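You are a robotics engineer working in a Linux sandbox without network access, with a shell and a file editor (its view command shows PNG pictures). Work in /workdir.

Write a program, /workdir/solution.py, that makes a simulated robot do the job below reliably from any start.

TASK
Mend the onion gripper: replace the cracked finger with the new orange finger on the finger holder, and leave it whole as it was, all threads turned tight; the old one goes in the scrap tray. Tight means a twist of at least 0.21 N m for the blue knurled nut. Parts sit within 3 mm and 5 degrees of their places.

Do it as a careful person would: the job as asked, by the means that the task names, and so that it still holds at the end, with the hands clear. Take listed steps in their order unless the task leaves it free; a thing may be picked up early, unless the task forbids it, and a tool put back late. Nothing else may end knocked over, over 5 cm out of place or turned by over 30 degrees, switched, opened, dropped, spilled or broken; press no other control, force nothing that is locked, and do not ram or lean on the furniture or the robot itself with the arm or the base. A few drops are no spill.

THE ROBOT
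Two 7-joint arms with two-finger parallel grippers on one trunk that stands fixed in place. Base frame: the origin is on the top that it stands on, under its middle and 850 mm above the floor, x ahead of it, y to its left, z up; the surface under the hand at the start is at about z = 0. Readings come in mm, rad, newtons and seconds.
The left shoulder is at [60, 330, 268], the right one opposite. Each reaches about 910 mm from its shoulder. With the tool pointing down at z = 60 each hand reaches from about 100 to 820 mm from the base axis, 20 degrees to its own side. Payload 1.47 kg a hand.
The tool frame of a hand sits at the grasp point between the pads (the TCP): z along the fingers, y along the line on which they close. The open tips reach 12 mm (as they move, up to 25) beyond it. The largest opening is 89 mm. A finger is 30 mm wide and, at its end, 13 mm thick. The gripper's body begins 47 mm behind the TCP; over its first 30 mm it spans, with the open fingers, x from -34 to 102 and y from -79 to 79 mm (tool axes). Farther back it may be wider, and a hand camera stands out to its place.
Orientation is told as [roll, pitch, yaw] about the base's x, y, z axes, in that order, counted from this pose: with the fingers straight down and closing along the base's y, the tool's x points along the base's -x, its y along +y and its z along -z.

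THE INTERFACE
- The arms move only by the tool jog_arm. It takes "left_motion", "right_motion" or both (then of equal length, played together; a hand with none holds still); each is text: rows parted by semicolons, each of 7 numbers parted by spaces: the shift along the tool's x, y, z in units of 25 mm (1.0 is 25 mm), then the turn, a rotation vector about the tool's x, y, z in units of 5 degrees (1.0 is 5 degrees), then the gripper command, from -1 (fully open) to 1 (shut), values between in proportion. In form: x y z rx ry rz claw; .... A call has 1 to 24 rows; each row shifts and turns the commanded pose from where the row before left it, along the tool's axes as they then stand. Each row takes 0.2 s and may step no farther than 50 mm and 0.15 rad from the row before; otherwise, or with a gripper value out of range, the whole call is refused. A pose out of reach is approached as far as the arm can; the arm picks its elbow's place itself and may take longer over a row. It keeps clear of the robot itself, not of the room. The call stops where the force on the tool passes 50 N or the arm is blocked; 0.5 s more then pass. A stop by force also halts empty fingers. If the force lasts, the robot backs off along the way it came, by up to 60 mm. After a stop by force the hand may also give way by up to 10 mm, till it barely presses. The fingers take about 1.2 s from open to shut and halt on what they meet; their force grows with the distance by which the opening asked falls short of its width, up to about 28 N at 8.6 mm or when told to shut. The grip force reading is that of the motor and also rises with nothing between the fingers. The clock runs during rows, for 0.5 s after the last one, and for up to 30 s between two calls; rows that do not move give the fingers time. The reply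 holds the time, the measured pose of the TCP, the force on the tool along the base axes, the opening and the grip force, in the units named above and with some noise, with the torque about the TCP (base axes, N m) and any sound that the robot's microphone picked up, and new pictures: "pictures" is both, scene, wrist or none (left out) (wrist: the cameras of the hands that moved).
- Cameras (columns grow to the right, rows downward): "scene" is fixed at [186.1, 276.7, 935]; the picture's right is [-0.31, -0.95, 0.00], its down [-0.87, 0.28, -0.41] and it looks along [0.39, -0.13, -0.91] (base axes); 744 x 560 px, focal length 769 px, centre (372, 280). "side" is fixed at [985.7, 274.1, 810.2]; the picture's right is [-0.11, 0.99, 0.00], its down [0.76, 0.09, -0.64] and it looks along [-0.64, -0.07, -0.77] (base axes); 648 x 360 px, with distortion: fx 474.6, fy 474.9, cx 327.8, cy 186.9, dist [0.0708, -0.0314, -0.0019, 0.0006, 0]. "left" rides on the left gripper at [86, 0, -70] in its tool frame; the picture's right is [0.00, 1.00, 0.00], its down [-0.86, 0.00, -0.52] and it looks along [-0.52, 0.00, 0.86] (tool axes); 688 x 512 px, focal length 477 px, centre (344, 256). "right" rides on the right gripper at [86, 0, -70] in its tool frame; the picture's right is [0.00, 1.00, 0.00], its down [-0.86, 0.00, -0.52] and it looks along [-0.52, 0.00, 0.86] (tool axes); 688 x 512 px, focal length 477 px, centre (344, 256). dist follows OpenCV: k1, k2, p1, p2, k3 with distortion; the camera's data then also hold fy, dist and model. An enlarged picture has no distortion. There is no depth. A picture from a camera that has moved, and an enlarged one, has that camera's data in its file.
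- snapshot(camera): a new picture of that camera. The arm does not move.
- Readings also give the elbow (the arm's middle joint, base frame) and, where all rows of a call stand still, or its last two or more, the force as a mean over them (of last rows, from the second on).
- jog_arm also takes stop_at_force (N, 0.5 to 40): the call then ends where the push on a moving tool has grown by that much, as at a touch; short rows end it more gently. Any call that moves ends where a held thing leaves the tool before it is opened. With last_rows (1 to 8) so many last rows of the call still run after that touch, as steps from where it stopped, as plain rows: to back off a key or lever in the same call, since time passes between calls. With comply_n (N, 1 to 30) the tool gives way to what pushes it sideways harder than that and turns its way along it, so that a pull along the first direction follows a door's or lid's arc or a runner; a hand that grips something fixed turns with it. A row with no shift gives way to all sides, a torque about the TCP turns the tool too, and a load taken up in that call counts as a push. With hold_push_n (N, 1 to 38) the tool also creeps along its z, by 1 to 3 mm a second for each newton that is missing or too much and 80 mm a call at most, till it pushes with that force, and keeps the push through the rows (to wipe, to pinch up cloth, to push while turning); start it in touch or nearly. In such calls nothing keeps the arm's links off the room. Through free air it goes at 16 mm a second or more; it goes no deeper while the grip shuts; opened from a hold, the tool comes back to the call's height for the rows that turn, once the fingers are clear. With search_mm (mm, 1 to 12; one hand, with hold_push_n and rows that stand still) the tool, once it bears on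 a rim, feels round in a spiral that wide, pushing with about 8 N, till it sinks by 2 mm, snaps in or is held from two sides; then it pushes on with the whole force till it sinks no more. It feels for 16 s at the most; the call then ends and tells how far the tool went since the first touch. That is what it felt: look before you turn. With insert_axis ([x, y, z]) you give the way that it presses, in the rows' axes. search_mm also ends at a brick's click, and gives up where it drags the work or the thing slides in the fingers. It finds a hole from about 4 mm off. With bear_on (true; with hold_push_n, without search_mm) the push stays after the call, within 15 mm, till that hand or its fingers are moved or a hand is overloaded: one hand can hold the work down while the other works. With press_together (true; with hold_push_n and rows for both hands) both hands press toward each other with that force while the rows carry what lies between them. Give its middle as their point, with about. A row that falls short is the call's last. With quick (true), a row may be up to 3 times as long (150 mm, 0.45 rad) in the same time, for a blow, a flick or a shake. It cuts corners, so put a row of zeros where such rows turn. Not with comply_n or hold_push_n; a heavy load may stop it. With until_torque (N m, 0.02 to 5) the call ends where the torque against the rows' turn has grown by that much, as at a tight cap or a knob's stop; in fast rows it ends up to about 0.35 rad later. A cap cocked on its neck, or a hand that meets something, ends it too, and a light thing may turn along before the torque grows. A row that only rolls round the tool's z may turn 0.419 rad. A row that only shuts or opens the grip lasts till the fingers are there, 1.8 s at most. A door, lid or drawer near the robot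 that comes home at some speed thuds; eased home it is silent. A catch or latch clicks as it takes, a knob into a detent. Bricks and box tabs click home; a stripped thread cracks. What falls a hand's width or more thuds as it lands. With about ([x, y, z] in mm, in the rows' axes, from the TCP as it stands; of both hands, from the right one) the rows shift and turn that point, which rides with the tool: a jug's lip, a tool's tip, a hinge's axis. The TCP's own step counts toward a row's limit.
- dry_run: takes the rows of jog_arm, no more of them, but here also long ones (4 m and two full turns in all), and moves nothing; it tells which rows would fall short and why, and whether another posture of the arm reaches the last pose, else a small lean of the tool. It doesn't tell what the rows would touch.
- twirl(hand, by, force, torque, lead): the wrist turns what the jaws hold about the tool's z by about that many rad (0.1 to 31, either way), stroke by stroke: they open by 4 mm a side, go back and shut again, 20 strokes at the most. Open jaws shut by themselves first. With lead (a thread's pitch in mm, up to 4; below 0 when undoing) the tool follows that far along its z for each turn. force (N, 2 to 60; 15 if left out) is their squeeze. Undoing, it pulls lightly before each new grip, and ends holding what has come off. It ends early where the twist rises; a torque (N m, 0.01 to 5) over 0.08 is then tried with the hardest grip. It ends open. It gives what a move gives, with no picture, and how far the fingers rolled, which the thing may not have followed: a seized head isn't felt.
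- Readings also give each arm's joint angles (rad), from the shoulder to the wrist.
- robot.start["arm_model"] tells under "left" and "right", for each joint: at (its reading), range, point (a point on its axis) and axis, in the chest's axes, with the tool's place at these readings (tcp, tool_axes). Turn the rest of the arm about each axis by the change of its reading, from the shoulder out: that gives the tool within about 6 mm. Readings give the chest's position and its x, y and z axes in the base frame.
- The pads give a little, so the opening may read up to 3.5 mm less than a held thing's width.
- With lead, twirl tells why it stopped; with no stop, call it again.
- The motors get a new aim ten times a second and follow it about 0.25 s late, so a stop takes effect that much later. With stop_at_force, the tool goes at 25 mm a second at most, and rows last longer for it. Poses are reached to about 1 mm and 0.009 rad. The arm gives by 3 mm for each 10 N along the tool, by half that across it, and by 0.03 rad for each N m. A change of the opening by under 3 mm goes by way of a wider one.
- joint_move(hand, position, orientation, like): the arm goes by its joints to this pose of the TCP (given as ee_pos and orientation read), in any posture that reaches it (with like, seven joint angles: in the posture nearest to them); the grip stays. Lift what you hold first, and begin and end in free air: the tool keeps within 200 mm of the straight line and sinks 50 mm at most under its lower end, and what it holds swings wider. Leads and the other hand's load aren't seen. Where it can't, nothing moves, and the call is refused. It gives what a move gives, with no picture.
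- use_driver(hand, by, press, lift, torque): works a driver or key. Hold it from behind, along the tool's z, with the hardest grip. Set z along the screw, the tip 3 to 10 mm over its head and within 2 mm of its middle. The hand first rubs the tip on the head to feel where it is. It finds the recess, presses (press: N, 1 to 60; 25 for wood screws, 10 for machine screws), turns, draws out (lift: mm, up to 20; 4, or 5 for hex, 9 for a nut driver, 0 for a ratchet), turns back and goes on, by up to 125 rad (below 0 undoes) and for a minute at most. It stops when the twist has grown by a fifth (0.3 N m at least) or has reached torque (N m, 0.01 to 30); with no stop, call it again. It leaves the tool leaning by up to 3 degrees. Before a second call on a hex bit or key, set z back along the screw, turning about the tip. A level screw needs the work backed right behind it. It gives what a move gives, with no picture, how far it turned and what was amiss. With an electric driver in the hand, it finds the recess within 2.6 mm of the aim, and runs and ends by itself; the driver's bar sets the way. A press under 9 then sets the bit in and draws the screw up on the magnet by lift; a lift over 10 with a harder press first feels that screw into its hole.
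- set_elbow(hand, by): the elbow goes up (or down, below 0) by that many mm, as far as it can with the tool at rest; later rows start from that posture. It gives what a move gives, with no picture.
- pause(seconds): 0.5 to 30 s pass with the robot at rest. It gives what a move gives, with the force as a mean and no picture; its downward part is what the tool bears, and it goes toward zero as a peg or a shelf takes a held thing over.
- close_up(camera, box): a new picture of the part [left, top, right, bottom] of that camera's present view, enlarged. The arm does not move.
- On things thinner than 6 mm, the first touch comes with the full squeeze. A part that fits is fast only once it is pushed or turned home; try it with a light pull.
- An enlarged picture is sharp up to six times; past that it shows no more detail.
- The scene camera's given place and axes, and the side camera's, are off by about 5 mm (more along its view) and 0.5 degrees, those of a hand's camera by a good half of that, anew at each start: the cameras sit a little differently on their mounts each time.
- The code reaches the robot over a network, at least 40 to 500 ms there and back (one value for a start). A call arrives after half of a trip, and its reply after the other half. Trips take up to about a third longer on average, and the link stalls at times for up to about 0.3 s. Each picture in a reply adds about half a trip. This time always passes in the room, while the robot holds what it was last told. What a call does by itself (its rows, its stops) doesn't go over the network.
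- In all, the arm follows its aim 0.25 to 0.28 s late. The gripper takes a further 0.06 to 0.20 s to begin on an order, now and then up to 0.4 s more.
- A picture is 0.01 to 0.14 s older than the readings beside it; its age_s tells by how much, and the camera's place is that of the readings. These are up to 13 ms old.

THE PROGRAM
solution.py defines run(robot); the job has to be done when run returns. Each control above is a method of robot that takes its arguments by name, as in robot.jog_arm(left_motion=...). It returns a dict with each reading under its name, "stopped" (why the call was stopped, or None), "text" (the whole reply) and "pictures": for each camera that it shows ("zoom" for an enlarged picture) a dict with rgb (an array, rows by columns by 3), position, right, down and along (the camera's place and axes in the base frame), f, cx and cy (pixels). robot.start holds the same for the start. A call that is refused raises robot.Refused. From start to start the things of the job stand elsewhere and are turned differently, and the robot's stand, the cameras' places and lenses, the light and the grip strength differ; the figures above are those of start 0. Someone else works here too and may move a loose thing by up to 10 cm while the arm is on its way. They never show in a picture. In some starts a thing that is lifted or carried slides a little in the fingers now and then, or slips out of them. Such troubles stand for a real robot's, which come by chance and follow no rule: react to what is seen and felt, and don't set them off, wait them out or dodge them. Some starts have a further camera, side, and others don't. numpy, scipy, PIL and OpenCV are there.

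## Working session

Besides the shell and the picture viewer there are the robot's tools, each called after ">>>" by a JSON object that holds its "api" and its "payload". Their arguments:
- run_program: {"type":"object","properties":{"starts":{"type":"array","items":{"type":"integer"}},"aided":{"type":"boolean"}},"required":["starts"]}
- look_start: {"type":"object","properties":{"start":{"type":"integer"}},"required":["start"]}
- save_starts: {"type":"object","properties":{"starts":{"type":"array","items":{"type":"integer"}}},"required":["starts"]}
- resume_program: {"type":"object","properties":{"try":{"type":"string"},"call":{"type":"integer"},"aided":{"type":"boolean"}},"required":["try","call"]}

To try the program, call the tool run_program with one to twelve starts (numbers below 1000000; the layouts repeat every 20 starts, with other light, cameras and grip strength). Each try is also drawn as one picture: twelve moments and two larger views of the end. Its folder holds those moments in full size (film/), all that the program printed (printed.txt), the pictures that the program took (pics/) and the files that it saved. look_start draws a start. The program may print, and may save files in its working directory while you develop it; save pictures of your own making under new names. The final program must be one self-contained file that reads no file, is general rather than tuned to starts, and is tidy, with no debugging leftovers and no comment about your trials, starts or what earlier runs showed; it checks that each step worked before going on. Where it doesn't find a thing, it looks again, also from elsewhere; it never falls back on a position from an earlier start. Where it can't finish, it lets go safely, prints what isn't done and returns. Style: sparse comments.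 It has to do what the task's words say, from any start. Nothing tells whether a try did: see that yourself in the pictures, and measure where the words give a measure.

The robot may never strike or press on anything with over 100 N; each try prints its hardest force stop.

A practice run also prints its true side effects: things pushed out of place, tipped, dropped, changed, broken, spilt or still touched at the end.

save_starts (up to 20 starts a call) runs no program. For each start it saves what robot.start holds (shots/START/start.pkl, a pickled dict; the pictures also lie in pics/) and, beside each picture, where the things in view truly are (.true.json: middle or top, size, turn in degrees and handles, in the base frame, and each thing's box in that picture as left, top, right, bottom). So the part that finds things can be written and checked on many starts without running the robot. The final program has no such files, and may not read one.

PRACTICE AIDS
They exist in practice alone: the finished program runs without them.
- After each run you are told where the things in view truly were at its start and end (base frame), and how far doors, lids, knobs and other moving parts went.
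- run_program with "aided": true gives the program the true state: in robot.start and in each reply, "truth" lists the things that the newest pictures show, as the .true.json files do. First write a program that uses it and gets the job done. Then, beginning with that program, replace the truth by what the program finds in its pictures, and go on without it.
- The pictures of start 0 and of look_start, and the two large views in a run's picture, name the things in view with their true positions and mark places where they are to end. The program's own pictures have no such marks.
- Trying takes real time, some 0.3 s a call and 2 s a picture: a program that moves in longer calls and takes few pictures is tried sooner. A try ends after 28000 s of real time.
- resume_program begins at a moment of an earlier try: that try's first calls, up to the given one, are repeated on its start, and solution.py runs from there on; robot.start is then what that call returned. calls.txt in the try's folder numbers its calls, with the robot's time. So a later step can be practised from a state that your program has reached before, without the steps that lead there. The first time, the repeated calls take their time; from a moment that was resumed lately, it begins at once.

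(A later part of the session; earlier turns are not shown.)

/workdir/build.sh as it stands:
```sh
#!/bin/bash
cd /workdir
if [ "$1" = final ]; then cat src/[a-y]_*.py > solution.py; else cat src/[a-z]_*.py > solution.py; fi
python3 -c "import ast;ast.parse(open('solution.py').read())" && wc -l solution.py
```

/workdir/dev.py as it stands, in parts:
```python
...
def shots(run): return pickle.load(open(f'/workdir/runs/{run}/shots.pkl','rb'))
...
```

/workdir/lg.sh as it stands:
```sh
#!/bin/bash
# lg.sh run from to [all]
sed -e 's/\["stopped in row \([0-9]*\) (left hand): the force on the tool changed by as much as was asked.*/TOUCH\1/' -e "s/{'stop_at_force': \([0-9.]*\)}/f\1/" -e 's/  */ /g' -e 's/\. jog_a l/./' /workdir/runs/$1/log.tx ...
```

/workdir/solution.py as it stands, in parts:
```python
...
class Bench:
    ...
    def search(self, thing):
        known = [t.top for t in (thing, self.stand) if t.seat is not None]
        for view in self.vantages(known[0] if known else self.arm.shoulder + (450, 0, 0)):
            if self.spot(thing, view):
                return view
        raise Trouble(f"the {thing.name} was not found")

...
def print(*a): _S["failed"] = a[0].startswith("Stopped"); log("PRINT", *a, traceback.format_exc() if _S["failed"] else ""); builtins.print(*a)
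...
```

>>> {"api": "run_program", "payload": {"starts": [210,211,212,213,214,215,216,217,218,219,223,226], "aided": true}}

```text
start 210: the program ran to its end; ended at 628 s after 358 calls; force stops 0; side effects: none; picture: runs/037_start210/film.png
truly, at the start (base frame, mm): onion gripper middle [595.0, 353.0, 77.0], turned 175.0 degrees; orange finger middle [593.0, 336.0, 76.0], turned 175.0 degrees; orange finger middle [630.0, 367.0, 76.0], turned -95.0 degrees; orange finger middle [562.0, 373.0, 76.0], turned -95.0 degrees; orange finger middle [465.0, 262.0, 62.0], turned 100.0 degrees; round cover middle [596.0, 371.0, 132.0], turned 174.0 degrees; blue knurled nut middle [596.0, 370.0, 149.0], turned 175.0 degrees; cracked finger middle [599.0, 404.0, 76.0], turned 175.0 degrees; grip scrap top [538.0, 34.0, 4.0], turned 128.0 degrees; onion middle [258.0, 417.0, 31.0], turned 0.0 degrees; onion middle [266.0, 496.0, 36.0], turned 0.0 degrees; finger holder middle [465.0, 262.0, 47.0], turned 100.0 degrees; onion middle [250.0, 20.0, 31.0], turned 0.0 degrees; onion middle [124.0, 510.0, 33.0], turned 0.0 degrees
truly, at the end (base frame, mm): onion gripper middle [594.0, 353.0, 77.0], turned 176.0 degrees; orange finger middle [593.0, 337.0, 76.0], turned 176.0 degrees; orange finger middle [629.0, 368.0, 76.0], turned -94.0 degrees; orange finger middle [599.0, 405.0, 76.0], turned 176.0 degrees; round cover middle [596.0, 371.0, 132.0], turned 175.0 degrees; blue knurled nut middle [596.0, 371.0, 149.0], turned -50.0 degrees; cracked finger middle [535.0, 38.0, 11.0], turned 38.0 degrees; grip scrap top [538.0, 34.0, 4.0], turned 128.0 degrees; finger holder middle [465.0, 262.0, 47.0], turned 100.0 degrees; onion middle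 [179.0, -620.0, 36.0], turned 0.0 degrees; scrap tray middle [538.0, 34.0, 13.0], turned 128.0 degrees; onion middle [240.0, -310.0, 36.0], turned 0.0 degrees; onion middle [40.0, -470.0, 36.0], turned 0.0 degrees; onion middle [258.0, 417.0, 31.0], turned 0.0 degrees
The onion gripper is mended.

start 211: the program ran to its end; ended at 733 s after 368 calls; force stops 0; side effects: none; picture: runs/037_start211/film.png
truly, at the start (base frame, mm): onion gripper middle [513.0, 353.0, 77.0], turned 178.0 degrees; orange finger middle [512.0, 337.0, 76.0], turned 178.0 degrees; orange finger middle [547.0, 370.0, 76.0], turned -92.0 degrees; orange finger middle [479.0, 372.0, 76.0], turned -92.0 degrees; orange finger middle [488.0, 181.0, 62.0], turned 123.0 degrees; round cover middle [513.0, 371.0, 132.0], turned 178.0 degrees; blue knurled nut middle [513.0, 371.0, 149.0], turned 178.0 degrees; cracked finger middle [515.0, 405.0, 76.0], turned 178.0 degrees; grip scrap top [587.0, 22.0, 4.0], turned 106.0 degrees; onion middle [266.0, 496.0, 36.0], turned 0.0 degrees; onion middle [258.0, 417.0, 31.0], turned 0.0 degrees; onion middle [250.0, 20.0, 31.0], turned 0.0 degrees; onion middle [124.0, 510.0, 33.0], turned 0.0 degrees; finger holder middle [488.0, 181.0, 47.0], turned 123.0 degrees; blemished onion middle [80.0, -139.0, 32.0], turned 0.0 degrees
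truly, at the end (base frame, mm): onion gripper middle [512.0, 354.0, 77.0], turned 179.0 degrees; orange finger middle [512.0, 338.0, 76.0], turned 179.0 degrees; orange finger middle [546.0, 371.0, 76.0], turned -91.0 degrees; orange finger middle [513.0, 406.0, 76.0], turned 179.0 degrees; round cover middle [513.0, 371.0, 132.0], turned 178.0 degrees; blue knurled nut middle [512.0, 372.0, 149.0], turned 73.0 degrees; cracked finger middle [584.0, 29.0, 11.0], turned 17.0 degrees; grip scrap top [587.0, 22.0, 4.0], turned 106.0 degrees; finger holder middle [488.0, 181.0, 47.0], turned 123.0 degrees; onion middle [258.0, 417.0, 31.0], turned 0.0 degrees; onion middle [179.0, -620.0, 36.0], turned 0.0 degrees; onion middle [266.0, 496.0, 36.0], turned 0.0 degrees; onion middle [240.0, -310.0, 36.0], turned 0.0 degrees; scrap tray middle [587.0, 22.0, 13.0], turned 106.0 degrees; onion middle [40.0, -470.0, 36.0], turned 0.0 degrees
Looking again: the cover slipped out of the jaws.
The onion gripper is mended.

start 212: the program ran to its end; ended at 622 s after 355 calls; force stops 0; side effects: none; picture: runs/037_start212/film.png
truly, at the start (base frame, mm): onion gripper middle [568.0, 357.0, 77.0], turned 178.0 degrees; orange finger middle [567.0, 341.0, 76.0], turned 178.0 degrees; orange finger middle [602.0, 374.0, 76.0], turned -92.0 degrees; orange finger middle [534.0, 376.0, 76.0], turned -92.0 degrees; orange finger middle [499.0, 180.0, 62.0], turned 92.0 degrees; round cover middle [568.0, 375.0, 132.0], turned 177.0 degrees; blue knurled nut middle [568.0, 375.0, 149.0], turned 178.0 degrees; cracked finger middle [569.0, 408.0, 76.0], turned 178.0 degrees; grip scrap top [499.0, 53.0, 4.0], turned 99.0 degrees; onion middle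 [258.0, 417.0, 31.0], turned 0.0 degrees; onion middle [266.0, 496.0, 36.0], turned 0.0 degrees; onion middle [124.0, 510.0, 33.0], turned 0.0 degrees; onion middle [250.0, 20.0, 31.0], turned 0.0 degrees; scrap tray middle [499.0, 53.0, 13.0], turned 99.0 degrees; finger holder middle [499.0, 180.0, 47.0], turned 92.0 degrees
truly, at the end (base frame, mm): onion gripper middle [565.0, 360.0, 77.0], turned -180.0 degrees; orange finger middle [565.0, 343.0, 76.0], turned -180.0 degrees; orange finger middle [599.0, 377.0, 76.0], turned -90.0 degrees; orange finger middle [530.0, 377.0, 76.0], turned -90.0 degrees; orange finger middle [565.0, 412.0, 76.0], turned -179.0 degrees; round cover middle [564.0, 378.0, 132.0], turned 179.0 degrees; blue knurled nut middle [565.0, 377.0, 149.0], turned 61.0 degrees; cracked finger middle [499.0, 58.0, 11.0], turned 8.0 degrees; grip scrap top [499.0, 53.0, 4.0], turned 99.0 degrees; finger holder middle [499.0, 180.0, 47.0], turned 92.0 degrees; onion middle [258.0, 417.0, 31.0], turned 0.0 degrees; onion middle [266.0, 496.0, 36.0], turned 0.0 degrees; onion middle [179.0, -620.0, 36.0], turned 0.0 degrees; onion middle [240.0, -310.0, 36.0], turned 0.0 degrees; onion middle [40.0, -470.0, 36.0], turned 0.0 degrees; scrap tray middle [499.0, 53.0, 13.0], turned 99.0 degrees
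The onion gripper is mended.

start 213: the program ran to its end; ended at 797 s after 364 calls; force stops 0; side effects: none; picture: runs/037_start213/film.png
truly, at the start (base frame, mm): onion gripper middle [553.0, 306.0, 77.0], turned -175.0 degrees; orange finger middle [554.0, 290.0, 76.0], turned -175.0 degrees; orange finger middle [585.0, 326.0, 76.0], turned -85.0 degrees; orange finger middle [518.0, 321.0, 76.0], turned -85.0 degrees; orange finger middle [477.0, 58.0, 62.0], turned 77.0 degrees; round cover middle [551.0, 323.0, 132.0], turned -175.0 degrees; blue knurled nut middle [552.0, 324.0, 149.0], turned -175.0 degrees; cracked finger middle [549.0, 357.0, 76.0], turned -175.0 degrees; grip scrap top [582.0, -14.0, 4.0], turned 82.0 degrees; finger holder middle [477.0, 58.0, 47.0], turned 77.0 degrees; onion middle [250.0, -30.0, 31.0], turned 0.0 degrees; onion middle [266.0, 446.0, 36.0], turned 0.0 degrees; onion middle [258.0, 367.0, 31.0], turned 0.0 degrees; scrap tray middle [582.0, -14.0, 13.0], turned 82.0 degrees; onion middle [124.0, 460.0, 33.0], turned 0.0 degrees
truly, at the end (base frame, mm): onion gripper middle [552.0, 306.0, 77.0], turned -175.0 degrees; orange finger middle [554.0, 290.0, 76.0], turned -175.0 degrees; orange finger middle [585.0, 327.0, 76.0], turned -85.0 degrees; orange finger middle [547.0, 358.0, 76.0], turned -175.0 degrees; round cover middle [551.0, 324.0, 132.0], turned -175.0 degrees; blue knurled nut middle [551.0, 324.0, 149.0], turned 65.0 degrees; cracked finger middle [583.0, -12.0, 11.0], turned -8.0 degrees; grip scrap top [582.0, -14.0, 4.0], turned 82.0 degrees; finger holder middle [477.0, 58.0, 47.0], turned 77.0 degrees; onion middle [240.0, -360.0, 36.0], turned 0.0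 degrees; onion middle [179.0, -670.0, 36.0], turned 0.0 degrees; onion middle [258.0, 367.0, 31.0], turned 0.0 degrees; scrap tray middle [582.0, -14.0, 13.0], turned 82.0 degrees; onion middle [40.0, -520.0, 36.0], turned 0.0 degrees; onion middle [266.0, 446.0, 36.0], turned 0.0 degrees
The onion gripper is mended.

start 214: the program ran to its end; ended at 733 s after 371 calls; force stops 0; side effects: none; picture: runs/037_start214/film.png
truly, at the start (base frame, mm): onion gripper middle [229.0, 509.0, 77.0], turned -164.0 degrees; orange finger middle [234.0, 493.0, 76.0], turned -164.0 degrees; orange finger middle [257.0, 535.0, 76.0], turned -74.0 degrees; orange finger middle [192.0, 516.0, 76.0], turned -74.0 degrees; orange finger middle [285.0, 275.0, 62.0], turned 114.0 degrees; round cover middle [224.0, 526.0, 132.0], turned -165.0 degrees; blue knurled nut middle [225.0, 526.0, 149.0], turned -164.0 degrees; cracked finger middle [215.0, 558.0, 76.0], turned -164.0 degrees; grip scrap top [383.0, 272.0, 4.0], turned 86.0 degrees; onion middle [16.0, 646.0, 36.0], turned 0.0 degrees; finger holder middle [285.0, 275.0, 47.0], turned 114.0 degrees; scrap tray middle [383.0, 272.0, 13.0], turned 86.0 degrees; onion middle [8.0, 567.0, 31.0], turned 0.0 degrees; onion middle [-126.0, 660.0, 33.0], turned 0.0 degrees; onion middle [15.0, 1024.0, 37.0], turned 0.0 degrees
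truly, at the end (base frame, mm): onion gripper middle [228.0, 510.0, 77.0], turned -163.0 degrees; orange finger middle [232.0, 494.0, 76.0], turned -163.0 degrees; orange finger middle [255.0, 536.0, 76.0], turned -73.0 degrees; orange finger middle [190.0, 516.0, 76.0], turned -73.0 degrees; orange finger middle [212.0, 559.0, 76.0], turned -162.0 degrees; round cover middle [222.0, 527.0, 132.0], turned -163.0 degrees; blue knurled nut middle [222.0, 526.0, 149.0], turned 105.0 degrees; cracked finger middle [382.0, 274.0, 11.0], turned -3.0 degrees; grip scrap top [383.0, 272.0, 4.0], turned 86.0 degrees; finger holder middle [285.0, 275.0, 47.0], turned 114.0 degrees; onion middle [8.0, 567.0, 31.0], turned 0.0 degrees; onion middle [16.0, 646.0, 36.0], turned 0.0 degrees; scrap tray middle [383.0, 272.0, 13.0], turned 86.0 degrees
The onion gripper is mended.

start 215: the program ran to its end; ended at 670 s after 390 calls; force stops 0; side effects: none; picture: runs/037_start215/film.png
truly, at the start (base frame, mm): onion gripper middle [558.0, 349.0, 77.0], turned -178.0 degrees; orange finger middle [559.0, 333.0, 76.0], turned -178.0 degrees; orange finger middle [592.0, 368.0, 76.0], turned -88.0 degrees; orange finger middle [524.0, 365.0, 76.0], turned -88.0 degrees; orange finger middle [436.0, 257.0, 62.0], turned 88.0 degrees; round cover middle [557.0, 367.0, 132.0], turned -178.0 degrees; blue knurled nut middle [558.0, 367.0, 149.0], turned -178.0 degrees; cracked finger middle [556.0, 400.0, 76.0], turned -178.0 degrees; grip scrap top [512.0, 110.0, 4.0], turned -6.0 degrees; onion middle [258.0, 417.0, 31.0], turned 0.0 degrees; finger holder middle [436.0, 257.0, 47.0], turned 88.0 degrees; onion middle [266.0, 496.0, 36.0],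 turned 0.0 degrees; onion middle [250.0, 20.0, 31.0], turned 0.0 degrees; onion middle [124.0, 510.0, 33.0], turned 0.0 degrees; scrap tray middle [512.0, 110.0, 13.0], turned -6.0 degrees
truly, at the end (base frame, mm): onion gripper middle [558.0, 349.0, 77.0], turned -178.0 degrees; orange finger middle [559.0, 333.0, 76.0], turned -178.0 degrees; orange finger middle [592.0, 368.0, 76.0], turned -88.0 degrees; orange finger middle [524.0, 366.0, 76.0], turned -88.0 degrees; orange finger middle [557.0, 401.0, 76.0], turned -178.0 degrees; round cover middle [558.0, 367.0, 132.0], turned -177.0 degrees; blue knurled nut middle [558.0, 367.0, 149.0], turned 77.0 degrees; cracked finger middle [504.0, 111.0, 11.0], turned 85.0 degrees; grip scrap top [512.0, 110.0, 4.0], turned -6.0 degrees; finger holder middle [436.0, 257.0, 47.0], turned 88.0 degrees; onion middle [258.0, 417.0, 31.0], turned 0.0 degrees; onion middle [266.0, 496.0, 36.0], turned 0.0 degrees; onion middle [179.0, -620.0, 36.0], turned 0.0 degrees; scrap tray middle [512.0, 110.0, 13.0], turned -6.0 degrees; onion middle [240.0, -310.0, 36.0], turned 0.0 degrees; onion middle [40.0, -470.0, 36.0], turned 0.0 degrees
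The onion gripper is mended.

start 216: the program ran to its end; ended at 588 s after 354 calls; force stops 0; side effects: none; picture: runs/037_start216/film.png
truly, at the start (base frame, mm): onion gripper middle [497.0, 342.0, 77.0], turned 179.0 degrees; orange finger middle [497.0, 325.0, 76.0], turned 179.0 degrees; orange finger middle [531.0, 359.0, 76.0], turned -90.0 degrees; orange finger middle [463.0, 359.0, 76.0], turned -91.0 degrees; orange finger middle [525.0, 116.0, 62.0], turned 121.0 degrees; round cover middle [497.0, 359.0, 132.0], turned 179.0 degrees; blue knurled nut middle [497.0, 359.0, 149.0], turned 179.0 degrees; cracked finger middle [497.0, 393.0, 76.0], turned 179.0 degrees; grip scrap top [643.0, 70.0, 4.0], turned 89.0 degrees; onion middle [266.0, 496.0, 36.0], turned 0.0 degrees; onion middle [258.0, 417.0, 31.0], turned 0.0 degrees; onion middle [124.0, 510.0, 33.0], turned 0.0 degrees; onion middle [250.0, 20.0, 31.0], turned 0.0 degrees; finger holder middle [525.0, 116.0, 47.0], turned 121.0 degrees
truly, at the end (base frame, mm): onion gripper middle [496.0, 342.0, 77.0], turned 180.0 degrees; orange finger middle [496.0, 325.0, 76.0], turned 180.0 degrees; orange finger middle [530.0, 359.0, 76.0], turned -90.0 degrees; orange finger middle [462.0, 359.0, 76.0], turned -90.0 degrees; orange finger middle [496.0, 394.0, 76.0], turned 180.0 degrees; round cover middle [496.0, 359.0, 132.0], turned 179.0 degrees; blue knurled nut middle [496.0, 359.0, 149.0], turned -112.0 degrees; cracked finger middle [642.0, 77.0, 11.0], turned -2.0 degrees; grip scrap top [643.0, 70.0, 4.0], turned 89.0 degrees; finger holder middle [525.0, 116.0, 47.0], turned 121.0 degrees; onion middle [258.0, 417.0, 31.0], turned 0.0 degrees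; onion middle [179.0, -620.0, 36.0], turned 0.0 degrees; onion middle [266.0, 496.0, 36.0], turned 0.0 degrees; scrap tray middle [643.0, 70.0, 13.0], turned 89.0 degrees; onion middle [240.0, -310.0, 36.0], turned 0.0 degrees; onion middle [40.0, -470.0, 36.0], turned 0.0 degrees
The onion gripper is mended.

start 217: the program ran to its end; ended at 734 s after 595 calls; force stops 0; side effects: none; picture: runs/037_start217/film.png
truly, at the start (base frame, mm): onion gripper middle [584.0, 300.0, 77.0], turned 177.0 degrees; orange finger middle [583.0, 283.0, 76.0], turned 177.0 degrees; orange finger middle [619.0, 315.0, 76.0], turned -93.0 degrees; orange finger middle [551.0, 319.0, 76.0], turned -93.0 degrees; orange finger middle [525.0, 102.0, 62.0], turned 102.0 degrees; round cover middle [585.0, 317.0, 132.0], turned 177.0 degrees; blue knurled nut middle [585.0, 317.0, 149.0], turned 177.0 degrees; cracked finger middle [587.0, 351.0, 76.0], turned 177.0 degrees; grip scrap top [629.0, 126.0, 4.0], turned 88.0 degrees; onion middle [266.0, 446.0, 36.0], turned 0.0 degrees; onion middle [258.0, 367.0, 31.0], turned 0.0 degrees; onion middle [250.0, -30.0, 31.0], turned 0.0 degrees; onion middle [124.0, 460.0, 33.0], turned 0.0 degrees; finger holder middle [525.0, 102.0, 47.0], turned 102.0 degrees
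truly, at the end (base frame, mm): onion gripper middle [583.0, 301.0, 77.0], turned 178.0 degrees; orange finger middle [583.0, 284.0, 76.0], turned 178.0 degrees; orange finger middle [618.0, 317.0, 76.0], turned -92.0 degrees; orange finger middle [586.0, 353.0, 76.0], turned 177.0 degrees; round cover middle [584.0, 318.0, 132.0], turned 180.0 degrees; blue knurled nut middle [584.0, 318.0, 149.0], turned -68.0 degrees; cracked finger middle [629.0, 123.0, 11.0], turned 177.0 degrees; grip scrap top [629.0, 126.0, 4.0], turned 88.0 degrees; scrap tray middle [629.0, 126.0, 13.0], turned 88.0 degrees; finger holder middle [525.0, 102.0, 47.0], turned 102.0 degrees; onion middle [240.0, -360.0, 36.0], turned 0.0 degrees; onion middle [179.0, -670.0, 36.0], turned 0.0 degrees; onion middle [40.0, -520.0, 36.0], turned 0.0 degrees; onion middle [258.0, 367.0, 31.0], turned 0.0 degrees; onion middle [266.0, 446.0, 36.0], turned 0.0 degrees
The onion gripper is mended.

start 218: the program ran to its end; ended at 613 s after 353 calls; force stops 0; side effects: none; picture: runs/037_start218/film.png
truly, at the start (base frame, mm): onion gripper middle [449.0, 347.0, 77.0], turned -173.0 degrees; orange finger middle [451.0, 330.0, 76.0], turned -173.0 degrees; orange finger middle [480.0, 368.0, 76.0], turned -83.0 degrees; orange finger middle [413.0, 360.0, 76.0], turned -83.0 degrees; orange finger middle [479.0, 104.0, 62.0], turned 100.0 degrees; round cover middle [446.0, 364.0, 132.0], turned -173.0 degrees; blue knurled nut middle [446.0, 364.0, 149.0], turned -173.0 degrees; cracked finger middle [442.0, 398.0, 76.0], turned -173.0 degrees; grip scrap top [574.0, 114.0, 4.0], turned 85.0 degrees; onion middle [216.0, 496.0, 36.0], turned 0.0 degrees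; finger holder middle [479.0, 104.0, 47.0], turned 100.0 degrees; onion middle [208.0, 417.0, 31.0], turned 0.0 degrees; onion middle [200.0, 20.0, 31.0], turned 0.0 degrees; scrap tray middle [574.0, 114.0, 13.0], turned 85.0 degrees; onion middle [74.0, 510.0, 33.0], turned 0.0 degrees
truly, at the end (base frame, mm): onion gripper middle [448.0, 347.0, 77.0], turned -172.0 degrees; orange finger middle [450.0, 331.0, 76.0], turned -172.0 degrees; orange finger middle [479.0, 369.0, 76.0], turned -82.0 degrees; orange finger middle [440.0, 399.0, 76.0], turned -172.0 degrees; round cover middle [446.0, 365.0, 132.0], turned -164.0 degrees; blue knurled nut middle [445.0, 365.0, 149.0], turned -106.0 degrees; cracked finger middle [572.0, 121.0, 11.0], turned -4.0 degrees; grip scrap top [574.0, 114.0, 4.0], turned 85.0 degrees; finger holder middle [479.0, 104.0, 47.0], turned 100.0 degrees; scrap tray middle [574.0, 114.0, 13.0], turned 85.0 degrees; onion middle [208.0, 417.0, 31.0], turned 0.0 degrees; onion middle [216.0, 496.0, 36.0], turned 0.0 degrees; onion middle [129.0, -620.0, 36.0], turned 0.0 degrees; onion middle [190.0, -310.0, 36.0], turned 0.0 degrees
The onion gripper is mended.

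start 219: the program ran to its end; ended at 688 s after 377 calls; force stops 0; side effects: none; picture: runs/037_start219/film.png
truly, at the start (base frame, mm): onion gripper middle [422.0, 357.0, 77.0], turned -169.0 degrees; orange finger middle [425.0, 341.0, 76.0], turned -169.0 degrees; orange finger middle [452.0, 381.0, 76.0], turned -79.0 degrees; orange finger middle [385.0, 368.0, 76.0], turned -79.0 degrees; orange finger middle [449.0, 221.0, 62.0], turned 104.0 degrees; round cover middle [418.0, 375.0, 132.0], turned -170.0 degrees; blue knurled nut middle [418.0, 375.0, 149.0], turned -169.0 degrees; cracked finger middle [412.0, 408.0, 76.0], turned -169.0 degrees; grip scrap top [561.0, 5.0, 4.0], turned 119.0 degrees; onion middle [216.0, 496.0, 36.0], turned 0.0 degrees; onion middle [208.0, 417.0, 31.0], turned 0.0 degrees; onion middle [200.0, 20.0, 31.0], turned 0.0 degrees; finger holder middle [449.0, 221.0, 47.0], turned 104.0 degrees; onion middle [74.0, 510.0, 33.0], turned 0.0 degrees
truly, at the end (base frame, mm): onion gripper middle [421.0, 358.0, 77.0], turned -168.0 degrees; orange finger middle [424.0, 342.0, 76.0], turned -168.0 degrees; orange finger middle [451.0, 382.0, 76.0], turned -78.0 degrees; orange finger middle [384.0, 368.0, 76.0], turned -78.0 degrees; orange finger middle [410.0, 409.0, 76.0], turned -168.0 degrees; round cover middle [418.0, 376.0, 132.0], turned -176.0 degrees; blue knurled nut middle [418.0, 375.0, 149.0], turned -76.0 degrees; cracked finger middle [556.0, 11.0, 11.0], turned 29.0 degrees; grip scrap top [561.0, 5.0, 4.0], turned 119.0 degrees; onion middle [208.0, 417.0, 31.0], turned 0.0 degrees; finger holder middle [449.0, 221.0, 47.0], turned 104.0 degrees; onion middle [216.0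, 496.0, 36.0], turned 0.0 degrees; onion middle [129.0, -620.0, 36.0], turned 0.0 degrees; onion middle [74.0, 510.0, 33.0], turned 0.0 degrees; onion middle [190.0, -310.0, 36.0], turned 0.0 degrees
The onion gripper is mended.

start 223: the program ran to its end; ended at 725 s after 450 calls; force stops 0; side effects: none; picture: runs/037_start223/film.png
truly, at the start (base frame, mm): onion gripper middle [551.0, 359.0, 77.0], turned -176.0 degrees; orange finger middle [552.0, 343.0, 76.0], turned -176.0 degrees; orange finger middle [584.0, 379.0, 76.0], turned -86.0 degrees; orange finger middle [516.0, 374.0, 76.0], turned -86.0 degrees; orange finger middle [500.0, 155.0, 62.0], turned 86.0 degrees; round cover middle [549.0, 376.0, 132.0], turned -175.0 degrees; blue knurled nut middle [550.0, 376.0, 149.0], turned -176.0 degrees; cracked finger middle [547.0, 410.0, 76.0], turned -176.0 degrees; grip scrap top [547.0, 18.0, 4.0], turned 120.0 degrees; onion middle [266.0, 496.0, 36.0], turned 0.0 degrees; onion middle [258.0, 417.0, 31.0], turned 0.0 degrees; onion middle [250.0, 20.0, 31.0], turned 0.0 degrees; finger holder middle [500.0, 155.0, 47.0], turned 86.0 degrees; scrap tray middle [547.0, 18.0, 13.0], turned 120.0 degrees; onion middle [124.0, 510.0, 33.0], turned 0.0 degrees
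truly, at the end (base frame, mm): onion gripper middle [551.0, 359.0, 77.0], turned -175.0 degrees; orange finger middle [552.0, 343.0, 76.0], turned -175.0 degrees; orange finger middle [583.0, 379.0, 76.0], turned -85.0 degrees; orange finger middle [546.0, 411.0, 76.0], turned -176.0 degrees; round cover middle [549.0, 377.0, 132.0], turned 20.0 degrees; blue knurled nut middle [549.0, 377.0, 149.0], turned 4.0 degrees; cracked finger middle [543.0, 24.0, 11.0], turned 29.0 degrees; grip scrap top [547.0, 18.0, 4.0], turned 120.0 degrees; finger holder middle [500.0, 155.0, 47.0], turned 86.0 degrees; onion middle [179.0, -620.0, 36.0], turned 0.0 degrees; onion middle [258.0, 417.0, 31.0], turned 0.0 degrees; onion middle [240.0, -310.0, 36.0], turned 0.0 degrees; onion middle [266.0, 496.0, 36.0], turned 0.0 degrees; scrap tray middle [547.0, 18.0, 13.0], turned 120.0 degrees; onion middle [40.0, -470.0, 36.0], turned 0.0 degrees
Looking again: the cover slipped out of the jaws.
The onion gripper is mended.

start 226: the program ran to its end; ended at 779 s after 380 calls; force stops 0; side effects: none; picture: runs/037_start226/film.png
truly, at the start (base frame, mm): onion gripper middle [475.0, 350.0, 77.0], turned 170.0 degrees; orange finger middle [472.0, 333.0, 76.0], turned 170.0 degrees; orange finger middle [512.0, 361.0, 76.0], turned -100.0 degrees; orange finger middle [445.0, 372.0, 76.0], turned -100.0 degrees; orange finger middle [503.0, 141.0, 62.0], turned 103.0 degrees; round cover middle [478.0, 367.0, 132.0], turned 170.0 degrees; blue knurled nut middle [478.0, 367.0, 149.0], turned 170.0 degrees; cracked finger middle [484.0, 400.0, 76.0], turned 170.0 degrees; grip scrap top [597.0, -16.0, 4.0], turned 72.0 degrees; finger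 holder middle [503.0, 141.0, 47.0], turned 103.0 degrees; scrap tray middle [597.0, -16.0, 13.0], turned 72.0 degrees; onion middle [266.0, 496.0, 36.0], turned 0.0 degrees; onion middle [258.0, 417.0, 31.0], turned 0.0 degrees; onion middle [250.0, 20.0, 31.0], turned 0.0 degrees
truly, at the end (base frame, mm): onion gripper middle [475.0, 350.0, 77.0], turned 171.0 degrees; orange finger middle [472.0, 334.0, 76.0], turned 171.0 degrees; orange finger middle [511.0, 362.0, 76.0], turned -99.0 degrees; orange finger middle [444.0, 373.0, 76.0], turned -99.0 degrees; orange finger middle [483.0, 401.0, 76.0], turned 171.0 degrees; round cover middle [478.0, 368.0, 132.0], turned 171.0 degrees; blue knurled nut middle [478.0, 367.0, 149.0], turned -128.0 degrees; cracked finger middle [598.0, -8.0, 11.0], turned -18.0 degrees; grip scrap top [597.0, -16.0, 4.0], turned 72.0 degrees; onion middle [258.0, 417.0, 31.0], turned 0.0 degrees; onion middle [266.0, 496.0, 36.0], turned 0.0 degrees; finger holder middle [503.0, 141.0, 47.0], turned 103.0 degrees; onion middle [179.0, -620.0, 36.0], turned 0.0 degrees; onion middle [240.0, -310.0, 36.0], turned 0.0 degrees; onion middle [40.0, -470.0, 36.0], turned 0.0 degrees; onion middle [124.0, 510.0, 33.0], turned 0.0 degrees
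The onion gripper is mended.
```

```bash
cd /workdir; for s in 218 219; do echo == $s; grep "cover \[" runs/037_start$s/log.txt | sed -e 's/  */ /g' | cut -c1-200; done; echo; grep -c "dry:" runs/037_start217/log.txt; grep "dry:" runs/037_start217/log.txt | awk '{print $1}' | uniq -c
```

```text
== 218
 215.7 #124 check_hold share 0.97 held [0.1 -0.6 -29.7 y-180 l0.5] cover [444.0 364.5 169.0 y97 l0.3] err [ 0. -0.4 0.5] true yaw -172.0 tilt 0
 226.5 #128 check_hold share 0.86 held [0.4 -0.2 -30.0 y-180 l0.5] cover [488.8 -60.3 173.4 y70 l0.3] err [-0.1 -0.3 -0.1] true yaw 165.0 tilt 0
 246.2 #137 measure share 1.00 True cover [489.1 -58.5 0.7 y70 l0.9] err [-1.1 -0.5 0.2] true yaw 165.0 tilt 0
 380.2 #212 refit share 1.00 True cover [488.9 -58.6 0.7 y70 l0.9] err [-1.2 -0.6 0.2] true yaw 165.0 tilt 0
 390.1 #218 check_hold share 0.91 held [0.0 -0.7 -30.9 y-180 l1.0] cover [486.8 -58.1 54.6 y70 l0.2] err [-0.2 -0.1 0.1] true yaw 165.0 tilt 0
 408.4 #227 check_hold share 0.98 held [-0.4 -0.7 -31.3 y-180 l1.0] cover [444.5 366.8 169.3 y97 l0.1] err [-0.5 -0.2 -0.2] true yaw -164.0 tilt 0
 425.4 #238 measure share 0.95 True cover [445.1 364.1 124.7 y98 l0.3] err [-0.9 -0.9 0.2] true yaw -164.0 tilt 0
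== 219
 243.2 #133 check_hold share 0.80 held [0.6 -0.4 -30.2 y180 l0.1] cover [417.1 374.6 168.7 y102 l0.2] err [-1. -0.4 -0.8] true yaw -170.0 tilt 0
 250.7 #137 check_hold share 0.96 held [1.3 -0.1 -29.3 y180 l0.2] cover [485.5 126.1 174.9 y-62 l0.1] err [-0.5 0.1 0.4] true yaw 23.0 tilt 0
 271.3 #146 measure share 0.92 True cover [486.0 126.0 1.2 y-62 l1.6] err [-0.8 1.2 0.7] true yaw 23.0 tilt 0
 413.4 #221 refit share 0.00 False cover [486.0 126.0 1.2 y-62 l1.6] err [48.2 17.2 0.7] true yaw 22.0 tilt 0
 419.4 #225 measure share 0.00 False cover [486.0 126.0 1.2 y-62 l1.6] err [87.2 30.2 0.7] true yaw 22.0 tilt 0
 434.9 #232 measure share 1.00 True cover [399.0 96.0 0.8 y-61 l1.1] err [-0.1 -0.1 0.3] true yaw 22.0 tilt 0
 434.9 #232 spot share 1.00 True cover [399.0 96.0 0.8 y-61 l1.1] err [-0.1 -0.1 0.3] true yaw 22.0 tilt 0
 444.4 #237 refit share 0.97 True cover [399.0 96.2 0.8 y-61 l1.1] err [-0.1 0.2 0.3] true yaw 22.0 tilt 0
 454.7 #243 check_hold share 0.83 held [-0.6 -0.1 -31.0 y-180 l1.0] cover [398.5 95.6 54.1 y-61 l0.2] err [-0.4 0.6 -0.4] true yaw 22.0 tilt 0
 470.0 #251 check_hold share 0.80 held [-0.5 -0.8 -31.5 y-180 l1.0] cover [418.4 374.4 167.2 y102 l0.6] err [-0.6 -0.5 -0.3] true yaw -176.0 tilt 0
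 488.2 #262 measure share 0.96 True cover [417.9 375.5 124.1 y101 l0.2] err [-0.1 0.5 -0.4] true yaw -176.0 tilt 0

184
     71 393.8
    113 445.9
```

```bash
cd /workdir; for s in 211 223; do n=$(grep slipped runs/037_start$s/log.txt | head -1 | awk '{print substr($2,2)}'); echo == $s $n; ./lg.sh 037_start$s $((n-8)) $((n+45)) 170 | grep -v "dry:" | awk -v n=$n '{k=substr($2,2)+0} k<=n || $3!="."'; done
```

```text
== 211 216
 422.1 #208 . [543.3, 430.1, 234.1] [ -0.1 0. -137.8] F [-0.7, -0.4, -0.1] Tz 0.01 w 50.0 j6 1.1 j7 0.545 el 554 
 424.4 #209 . [636.6, 279.1, 200.5] [ 1.3 1. -116. ] F [-0.1, 0.8, 0.0] Tz 0.02 w 50.0 j6 1.1 j7 1.274 el 520 
 430.1 #210 . f4.0 [635.9, 280.0, 80.4] [ 1.3 1. -116. ] F [-0.1, -0.6, 0.5] Tz 0.02 w 50.0 j6 0.8 j7 1.318 el 494 
 430.1 #211 refit share 0.93 True cover [638.4 280.7 1.2 y64 l1.6] err [-0.8 -0.4 0.7] true yaw 154.0 tilt 0
 433.4 #212 . f4.0 [636.6, 280.0, 50.1] [ 1.3 1. -116. ] F [-0.8, 0.4, -0.4] Tz 0.01 w 50.0 j6 0.8 j7 1.328 el 484 
 435.1 #213 . f4.0 [637.5, 281.0, 35.7] [ 1.3 1. -116. ] F [1.0, -0.1, -0.4] Tz 0.0 w 50.0 j6 0.7 j7 1.33 el 479 
 436.4 #214 . f4.0 [636.9, 279.5, 31.2] [ 1.3 1. -116. ] F [0.3, 0.0, -0.8] Tz 0.01 w 50.0 j6 0.7 j7 1.333 el 476 
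 438.1 #215 . [637.1, 279.6, 31.5] [ 1.4 1. -116. ] F [-0.4, 0.3, 0.3] Tz -0.03 w 35.9 j6 0.7 j7 1.333 el 478 
 441.6 #216 . f12 [636.1, 279.6, 85.9] [ 1.4 1. -116. ] F [0.5, -0.9, 0.4] Tz 0.0 w 8.9 j6 0.8 j7 1.311 el 496 
 441.6 #216 PRINT Looking again: the cover slipped out of the jaws. 
 443.7 #217 > find cover
 449.9 #221 measure share 1.00 True cover [634.0 282.3 1.2 y64 l1.6] err [-1.2 0.3 0.7] true yaw 153.0 tilt 0
 449.9 #221 > pick cover
 462.7 #226 refit share 0.91 True cover [634.4 282.5 1.2 y64 l1.6] err [-0.9 0.5 0.7] true yaw 153.0 tilt 0
 474.2 #231 > fit_in
 474.2 #231 > line_up
 474.2 #232 check_hold share 0.88 held [0.9 -0.8 -31.9 y-180 l1.6] cover [632.7 283.0 54.1 y64 l0.4] err [-0.3 0.1 -0.4] true yaw 153.0 tilt 0
 474.2 #233 > locate onion gripper
 483.6 #236 refit share 0.93 True onion gripper [512.0 371.5 0.0 y89 l0.0] err [-0.3 0.1 -0.5] true yaw 179.0 tilt 0
 488.6 #239 refit share 0.99 True onion gripper [512.1 371.8 0.0 y89 l0.0] err [-0.2 0.3 -0.5] true yaw 179.0 tilt 0
 488.6 #240 check_hold share 0.91 held [0.6 -0.8 -31.1 y-180 l1.5] cover [512.2 371.7 168.7 y89 l0.2] err [-0.7 -0.2 0.2] true yaw 178.0 tilt 0
 488.6 #240 refit share 0.99 True onion gripper [512.1 371.8 0.0 y89 l0.0] err [-0.2 0.3 -0.5] true yaw 179.0 tilt 0
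 508.7 #249 > find cover
 514.4 #253 refit share 0.83 True onion gripper [512.5 371.0 0.0 y89 l0.0] err [ 0.2 -0.5 -0.5] true yaw 179.0 tilt 0
 514.4 #253 measure share 0.96 True cover [512.6 370.9 124.4 y89 l0.2] err [-0.4 -0.1 -0.1] true yaw 178.0 tilt 0
 514.4 #253 > carry nut
 514.4 #253 > pick nut
 526.4 #259 refit share 1.00 True nut [588.2 210.6 0.0 y-3 l0.2] err [-0.8 -0.4 0. ] true yaw 19.0 tilt 0
== 223 126
 198.8 #118 refit share 0.74 True onion gripper [548.8 376.2 0.0 y95 l0.0] err [-0.8 -0.2 -0.5] true yaw -176.0 tilt 0
 201.6 #119 . f4.0 [548.5, 376.9, 173.6] [ 0.1 -0.1 -85.1] F [0.3, 0.3, -0.9] Tz 0.0 w 50.1 j6 1.0 j7 1.655 el 551 
 203.0 #120 . f4.0 [548.5, 375.7, 158.9] [ 0. -0.1 -85.1] F [-0.1, -0.2, 0.2] Tz 0.02 w 50.1 j6 0.9 j7 1.672 el 548 
 204.0 #121 . f4.0 [549.1, 376.8, 154.2] [ 0.1 -0.1 -85. ] F [0.6, 0.2, 0.2] Tz 0.01 w 50.1 j6 0.9 j7 1.676 el 546 
 205.4 #122 . [549.1, 376.8, 154.2] [ 0.1 -0.1 -85. ] F [-0.2, -0.2, 0.1] Tz 0.03 w 35.9 j6 0.9 j7 1.676 el 548 
 208.0 #123 . f12.0 [548.5, 377.1, 199.0] [ 0.1 -0.1 -85.1] F [-0.5, -0.8, -1.1] Tz 0.03 w 35.9 j6 1.0 j7 1.628 el 552 
 208.0 #123 > set_aside
 208.0 #124 check_hold share 0.85 held [0.9 -0.7 -30.5 y180 l0.6] cover [547.9 376.1 168.5 y95 l0.6] err [-1.1 -0.8 -1. ] true yaw -175.0 tilt 0
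 211.1 #126 . [571.8, 290.0, 205.8] [ -0.1 -0.1 -94.5] F [0.1, -0.3, -0.2] Tz 0.01 w 0.1 j6 1.1 j7 1.688 el 547 ['stopped in row 12 (left hand): the held thing left the t
 211.1 #126 PRINT Looking again: the cover slipped out of the jaws. 
 212.9 #127 > find cover
 219.6 #131 measure share 0.12 False cover [571.0 289.1 0.0 y85 l0.0] err [-7. 86.1 -1.5] true yaw -165.0 tilt 174
 219.6 #131 > search cover
 233.4 #138 measure share 0.97 True cover [576.6 201.4 19.2 y85 l172.4] err [-0.6 -0.8 0.8] true yaw -165.0 tilt 174
 233.4 #138 spot share 0.97 True cover [576.6 201.4 19.2 y85 l172.4] err [-0.6 -0.8 0.8] true yaw -165.0 tilt 174
 233.4 #138 > pick cover
 249.4 #148 refit share 1.00 True cover [577.0 201.6 19.2 y85 l172.4] err [-0.2 -0.6 0.8] true yaw -165.0 tilt 174
 259.2 #153 > set_aside
 259.2 #154 check_hold share 1.00 held [4.3 -0.5 -5.5 y65 l141.5] cover [601.8 211.2 64.4 y85 l174.1] err [-0.6 -0.2 -1. ] true yaw -165.0 tilt 174
```

```bash
cd /workdir; cat > tmp/view_cover.py <<'E'
import pickle, cv2, numpy as np
out=[]
for run,ns in (("037_start223",(138,148,154)),("037_start218",(137,212,238))):
    sh=pickle.load(open(f"runs/{run}/shots.pkl","rb"))
    row=[]
    for s in sh:
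        if s["n"] in ns:
            im=cv2.imdecode(s["pic"]["rgb"],1)[...,::-1]
            row.append(cv2.resize(im,(516,384)))
    out.append(np.hstack(row[:3]))
cv2.imwrite("tmp/cover_views.png",np.vstack(out))
E
python3 tmp/view_cover.py
```

```text
(no output)
```

View /workdir/tmp/cover_views.png

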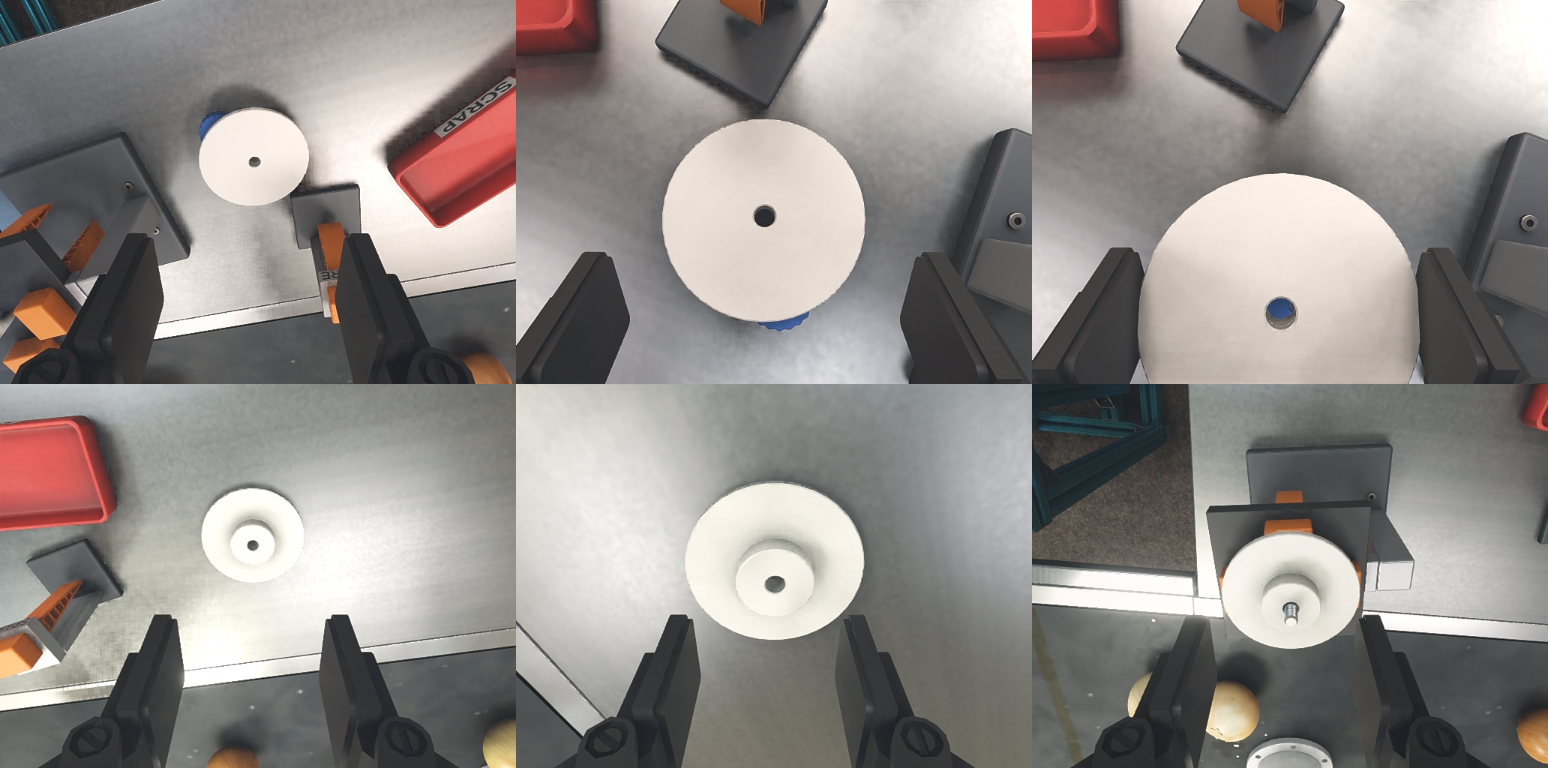

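```bash
cd /workdir; ./build.sh final; awk 'length>120{print FILENAME": "FNR}' solution.py; python3 -m pyflakes solution.py 2>&1 | head; python3 - <<'E'
import ast,re,collections
src=open('solution.py').read()
t=ast.parse(src)
names=set()
for n in ast.walk(t):
    if isinstance(n,(ast.FunctionDef,ast.ClassDef)): names.add(n.name)
    if isinstance(n,ast.Name) and isinstance(n.ctx,ast.Store): names.add(n.id)
    if isinstance(n,ast.Attribute) and isinstance(n.ctx,ast.Store): names.add(n.attr)
    if isinstance(n,ast.arg): names.add(n.arg)
c=collections.Counter(re.findall(r'\w+',src))
print("used once:",[n for n in names if c[n]<2])
print([l for l in src.split('\n') if re.search(r'open\(|truth|trial|debug|TODO',l)])
E
cp solution.py tmp/sol_038.py; rm -rf tmp/src_038; cp -r src tmp/src_038; md5sum solution.py
```

```text
1384 solution.py
python3.13: No module named pyflakes
used once: []
[]
62bea0c55f2863e8aeb765e972f49c5f  solution.py
```

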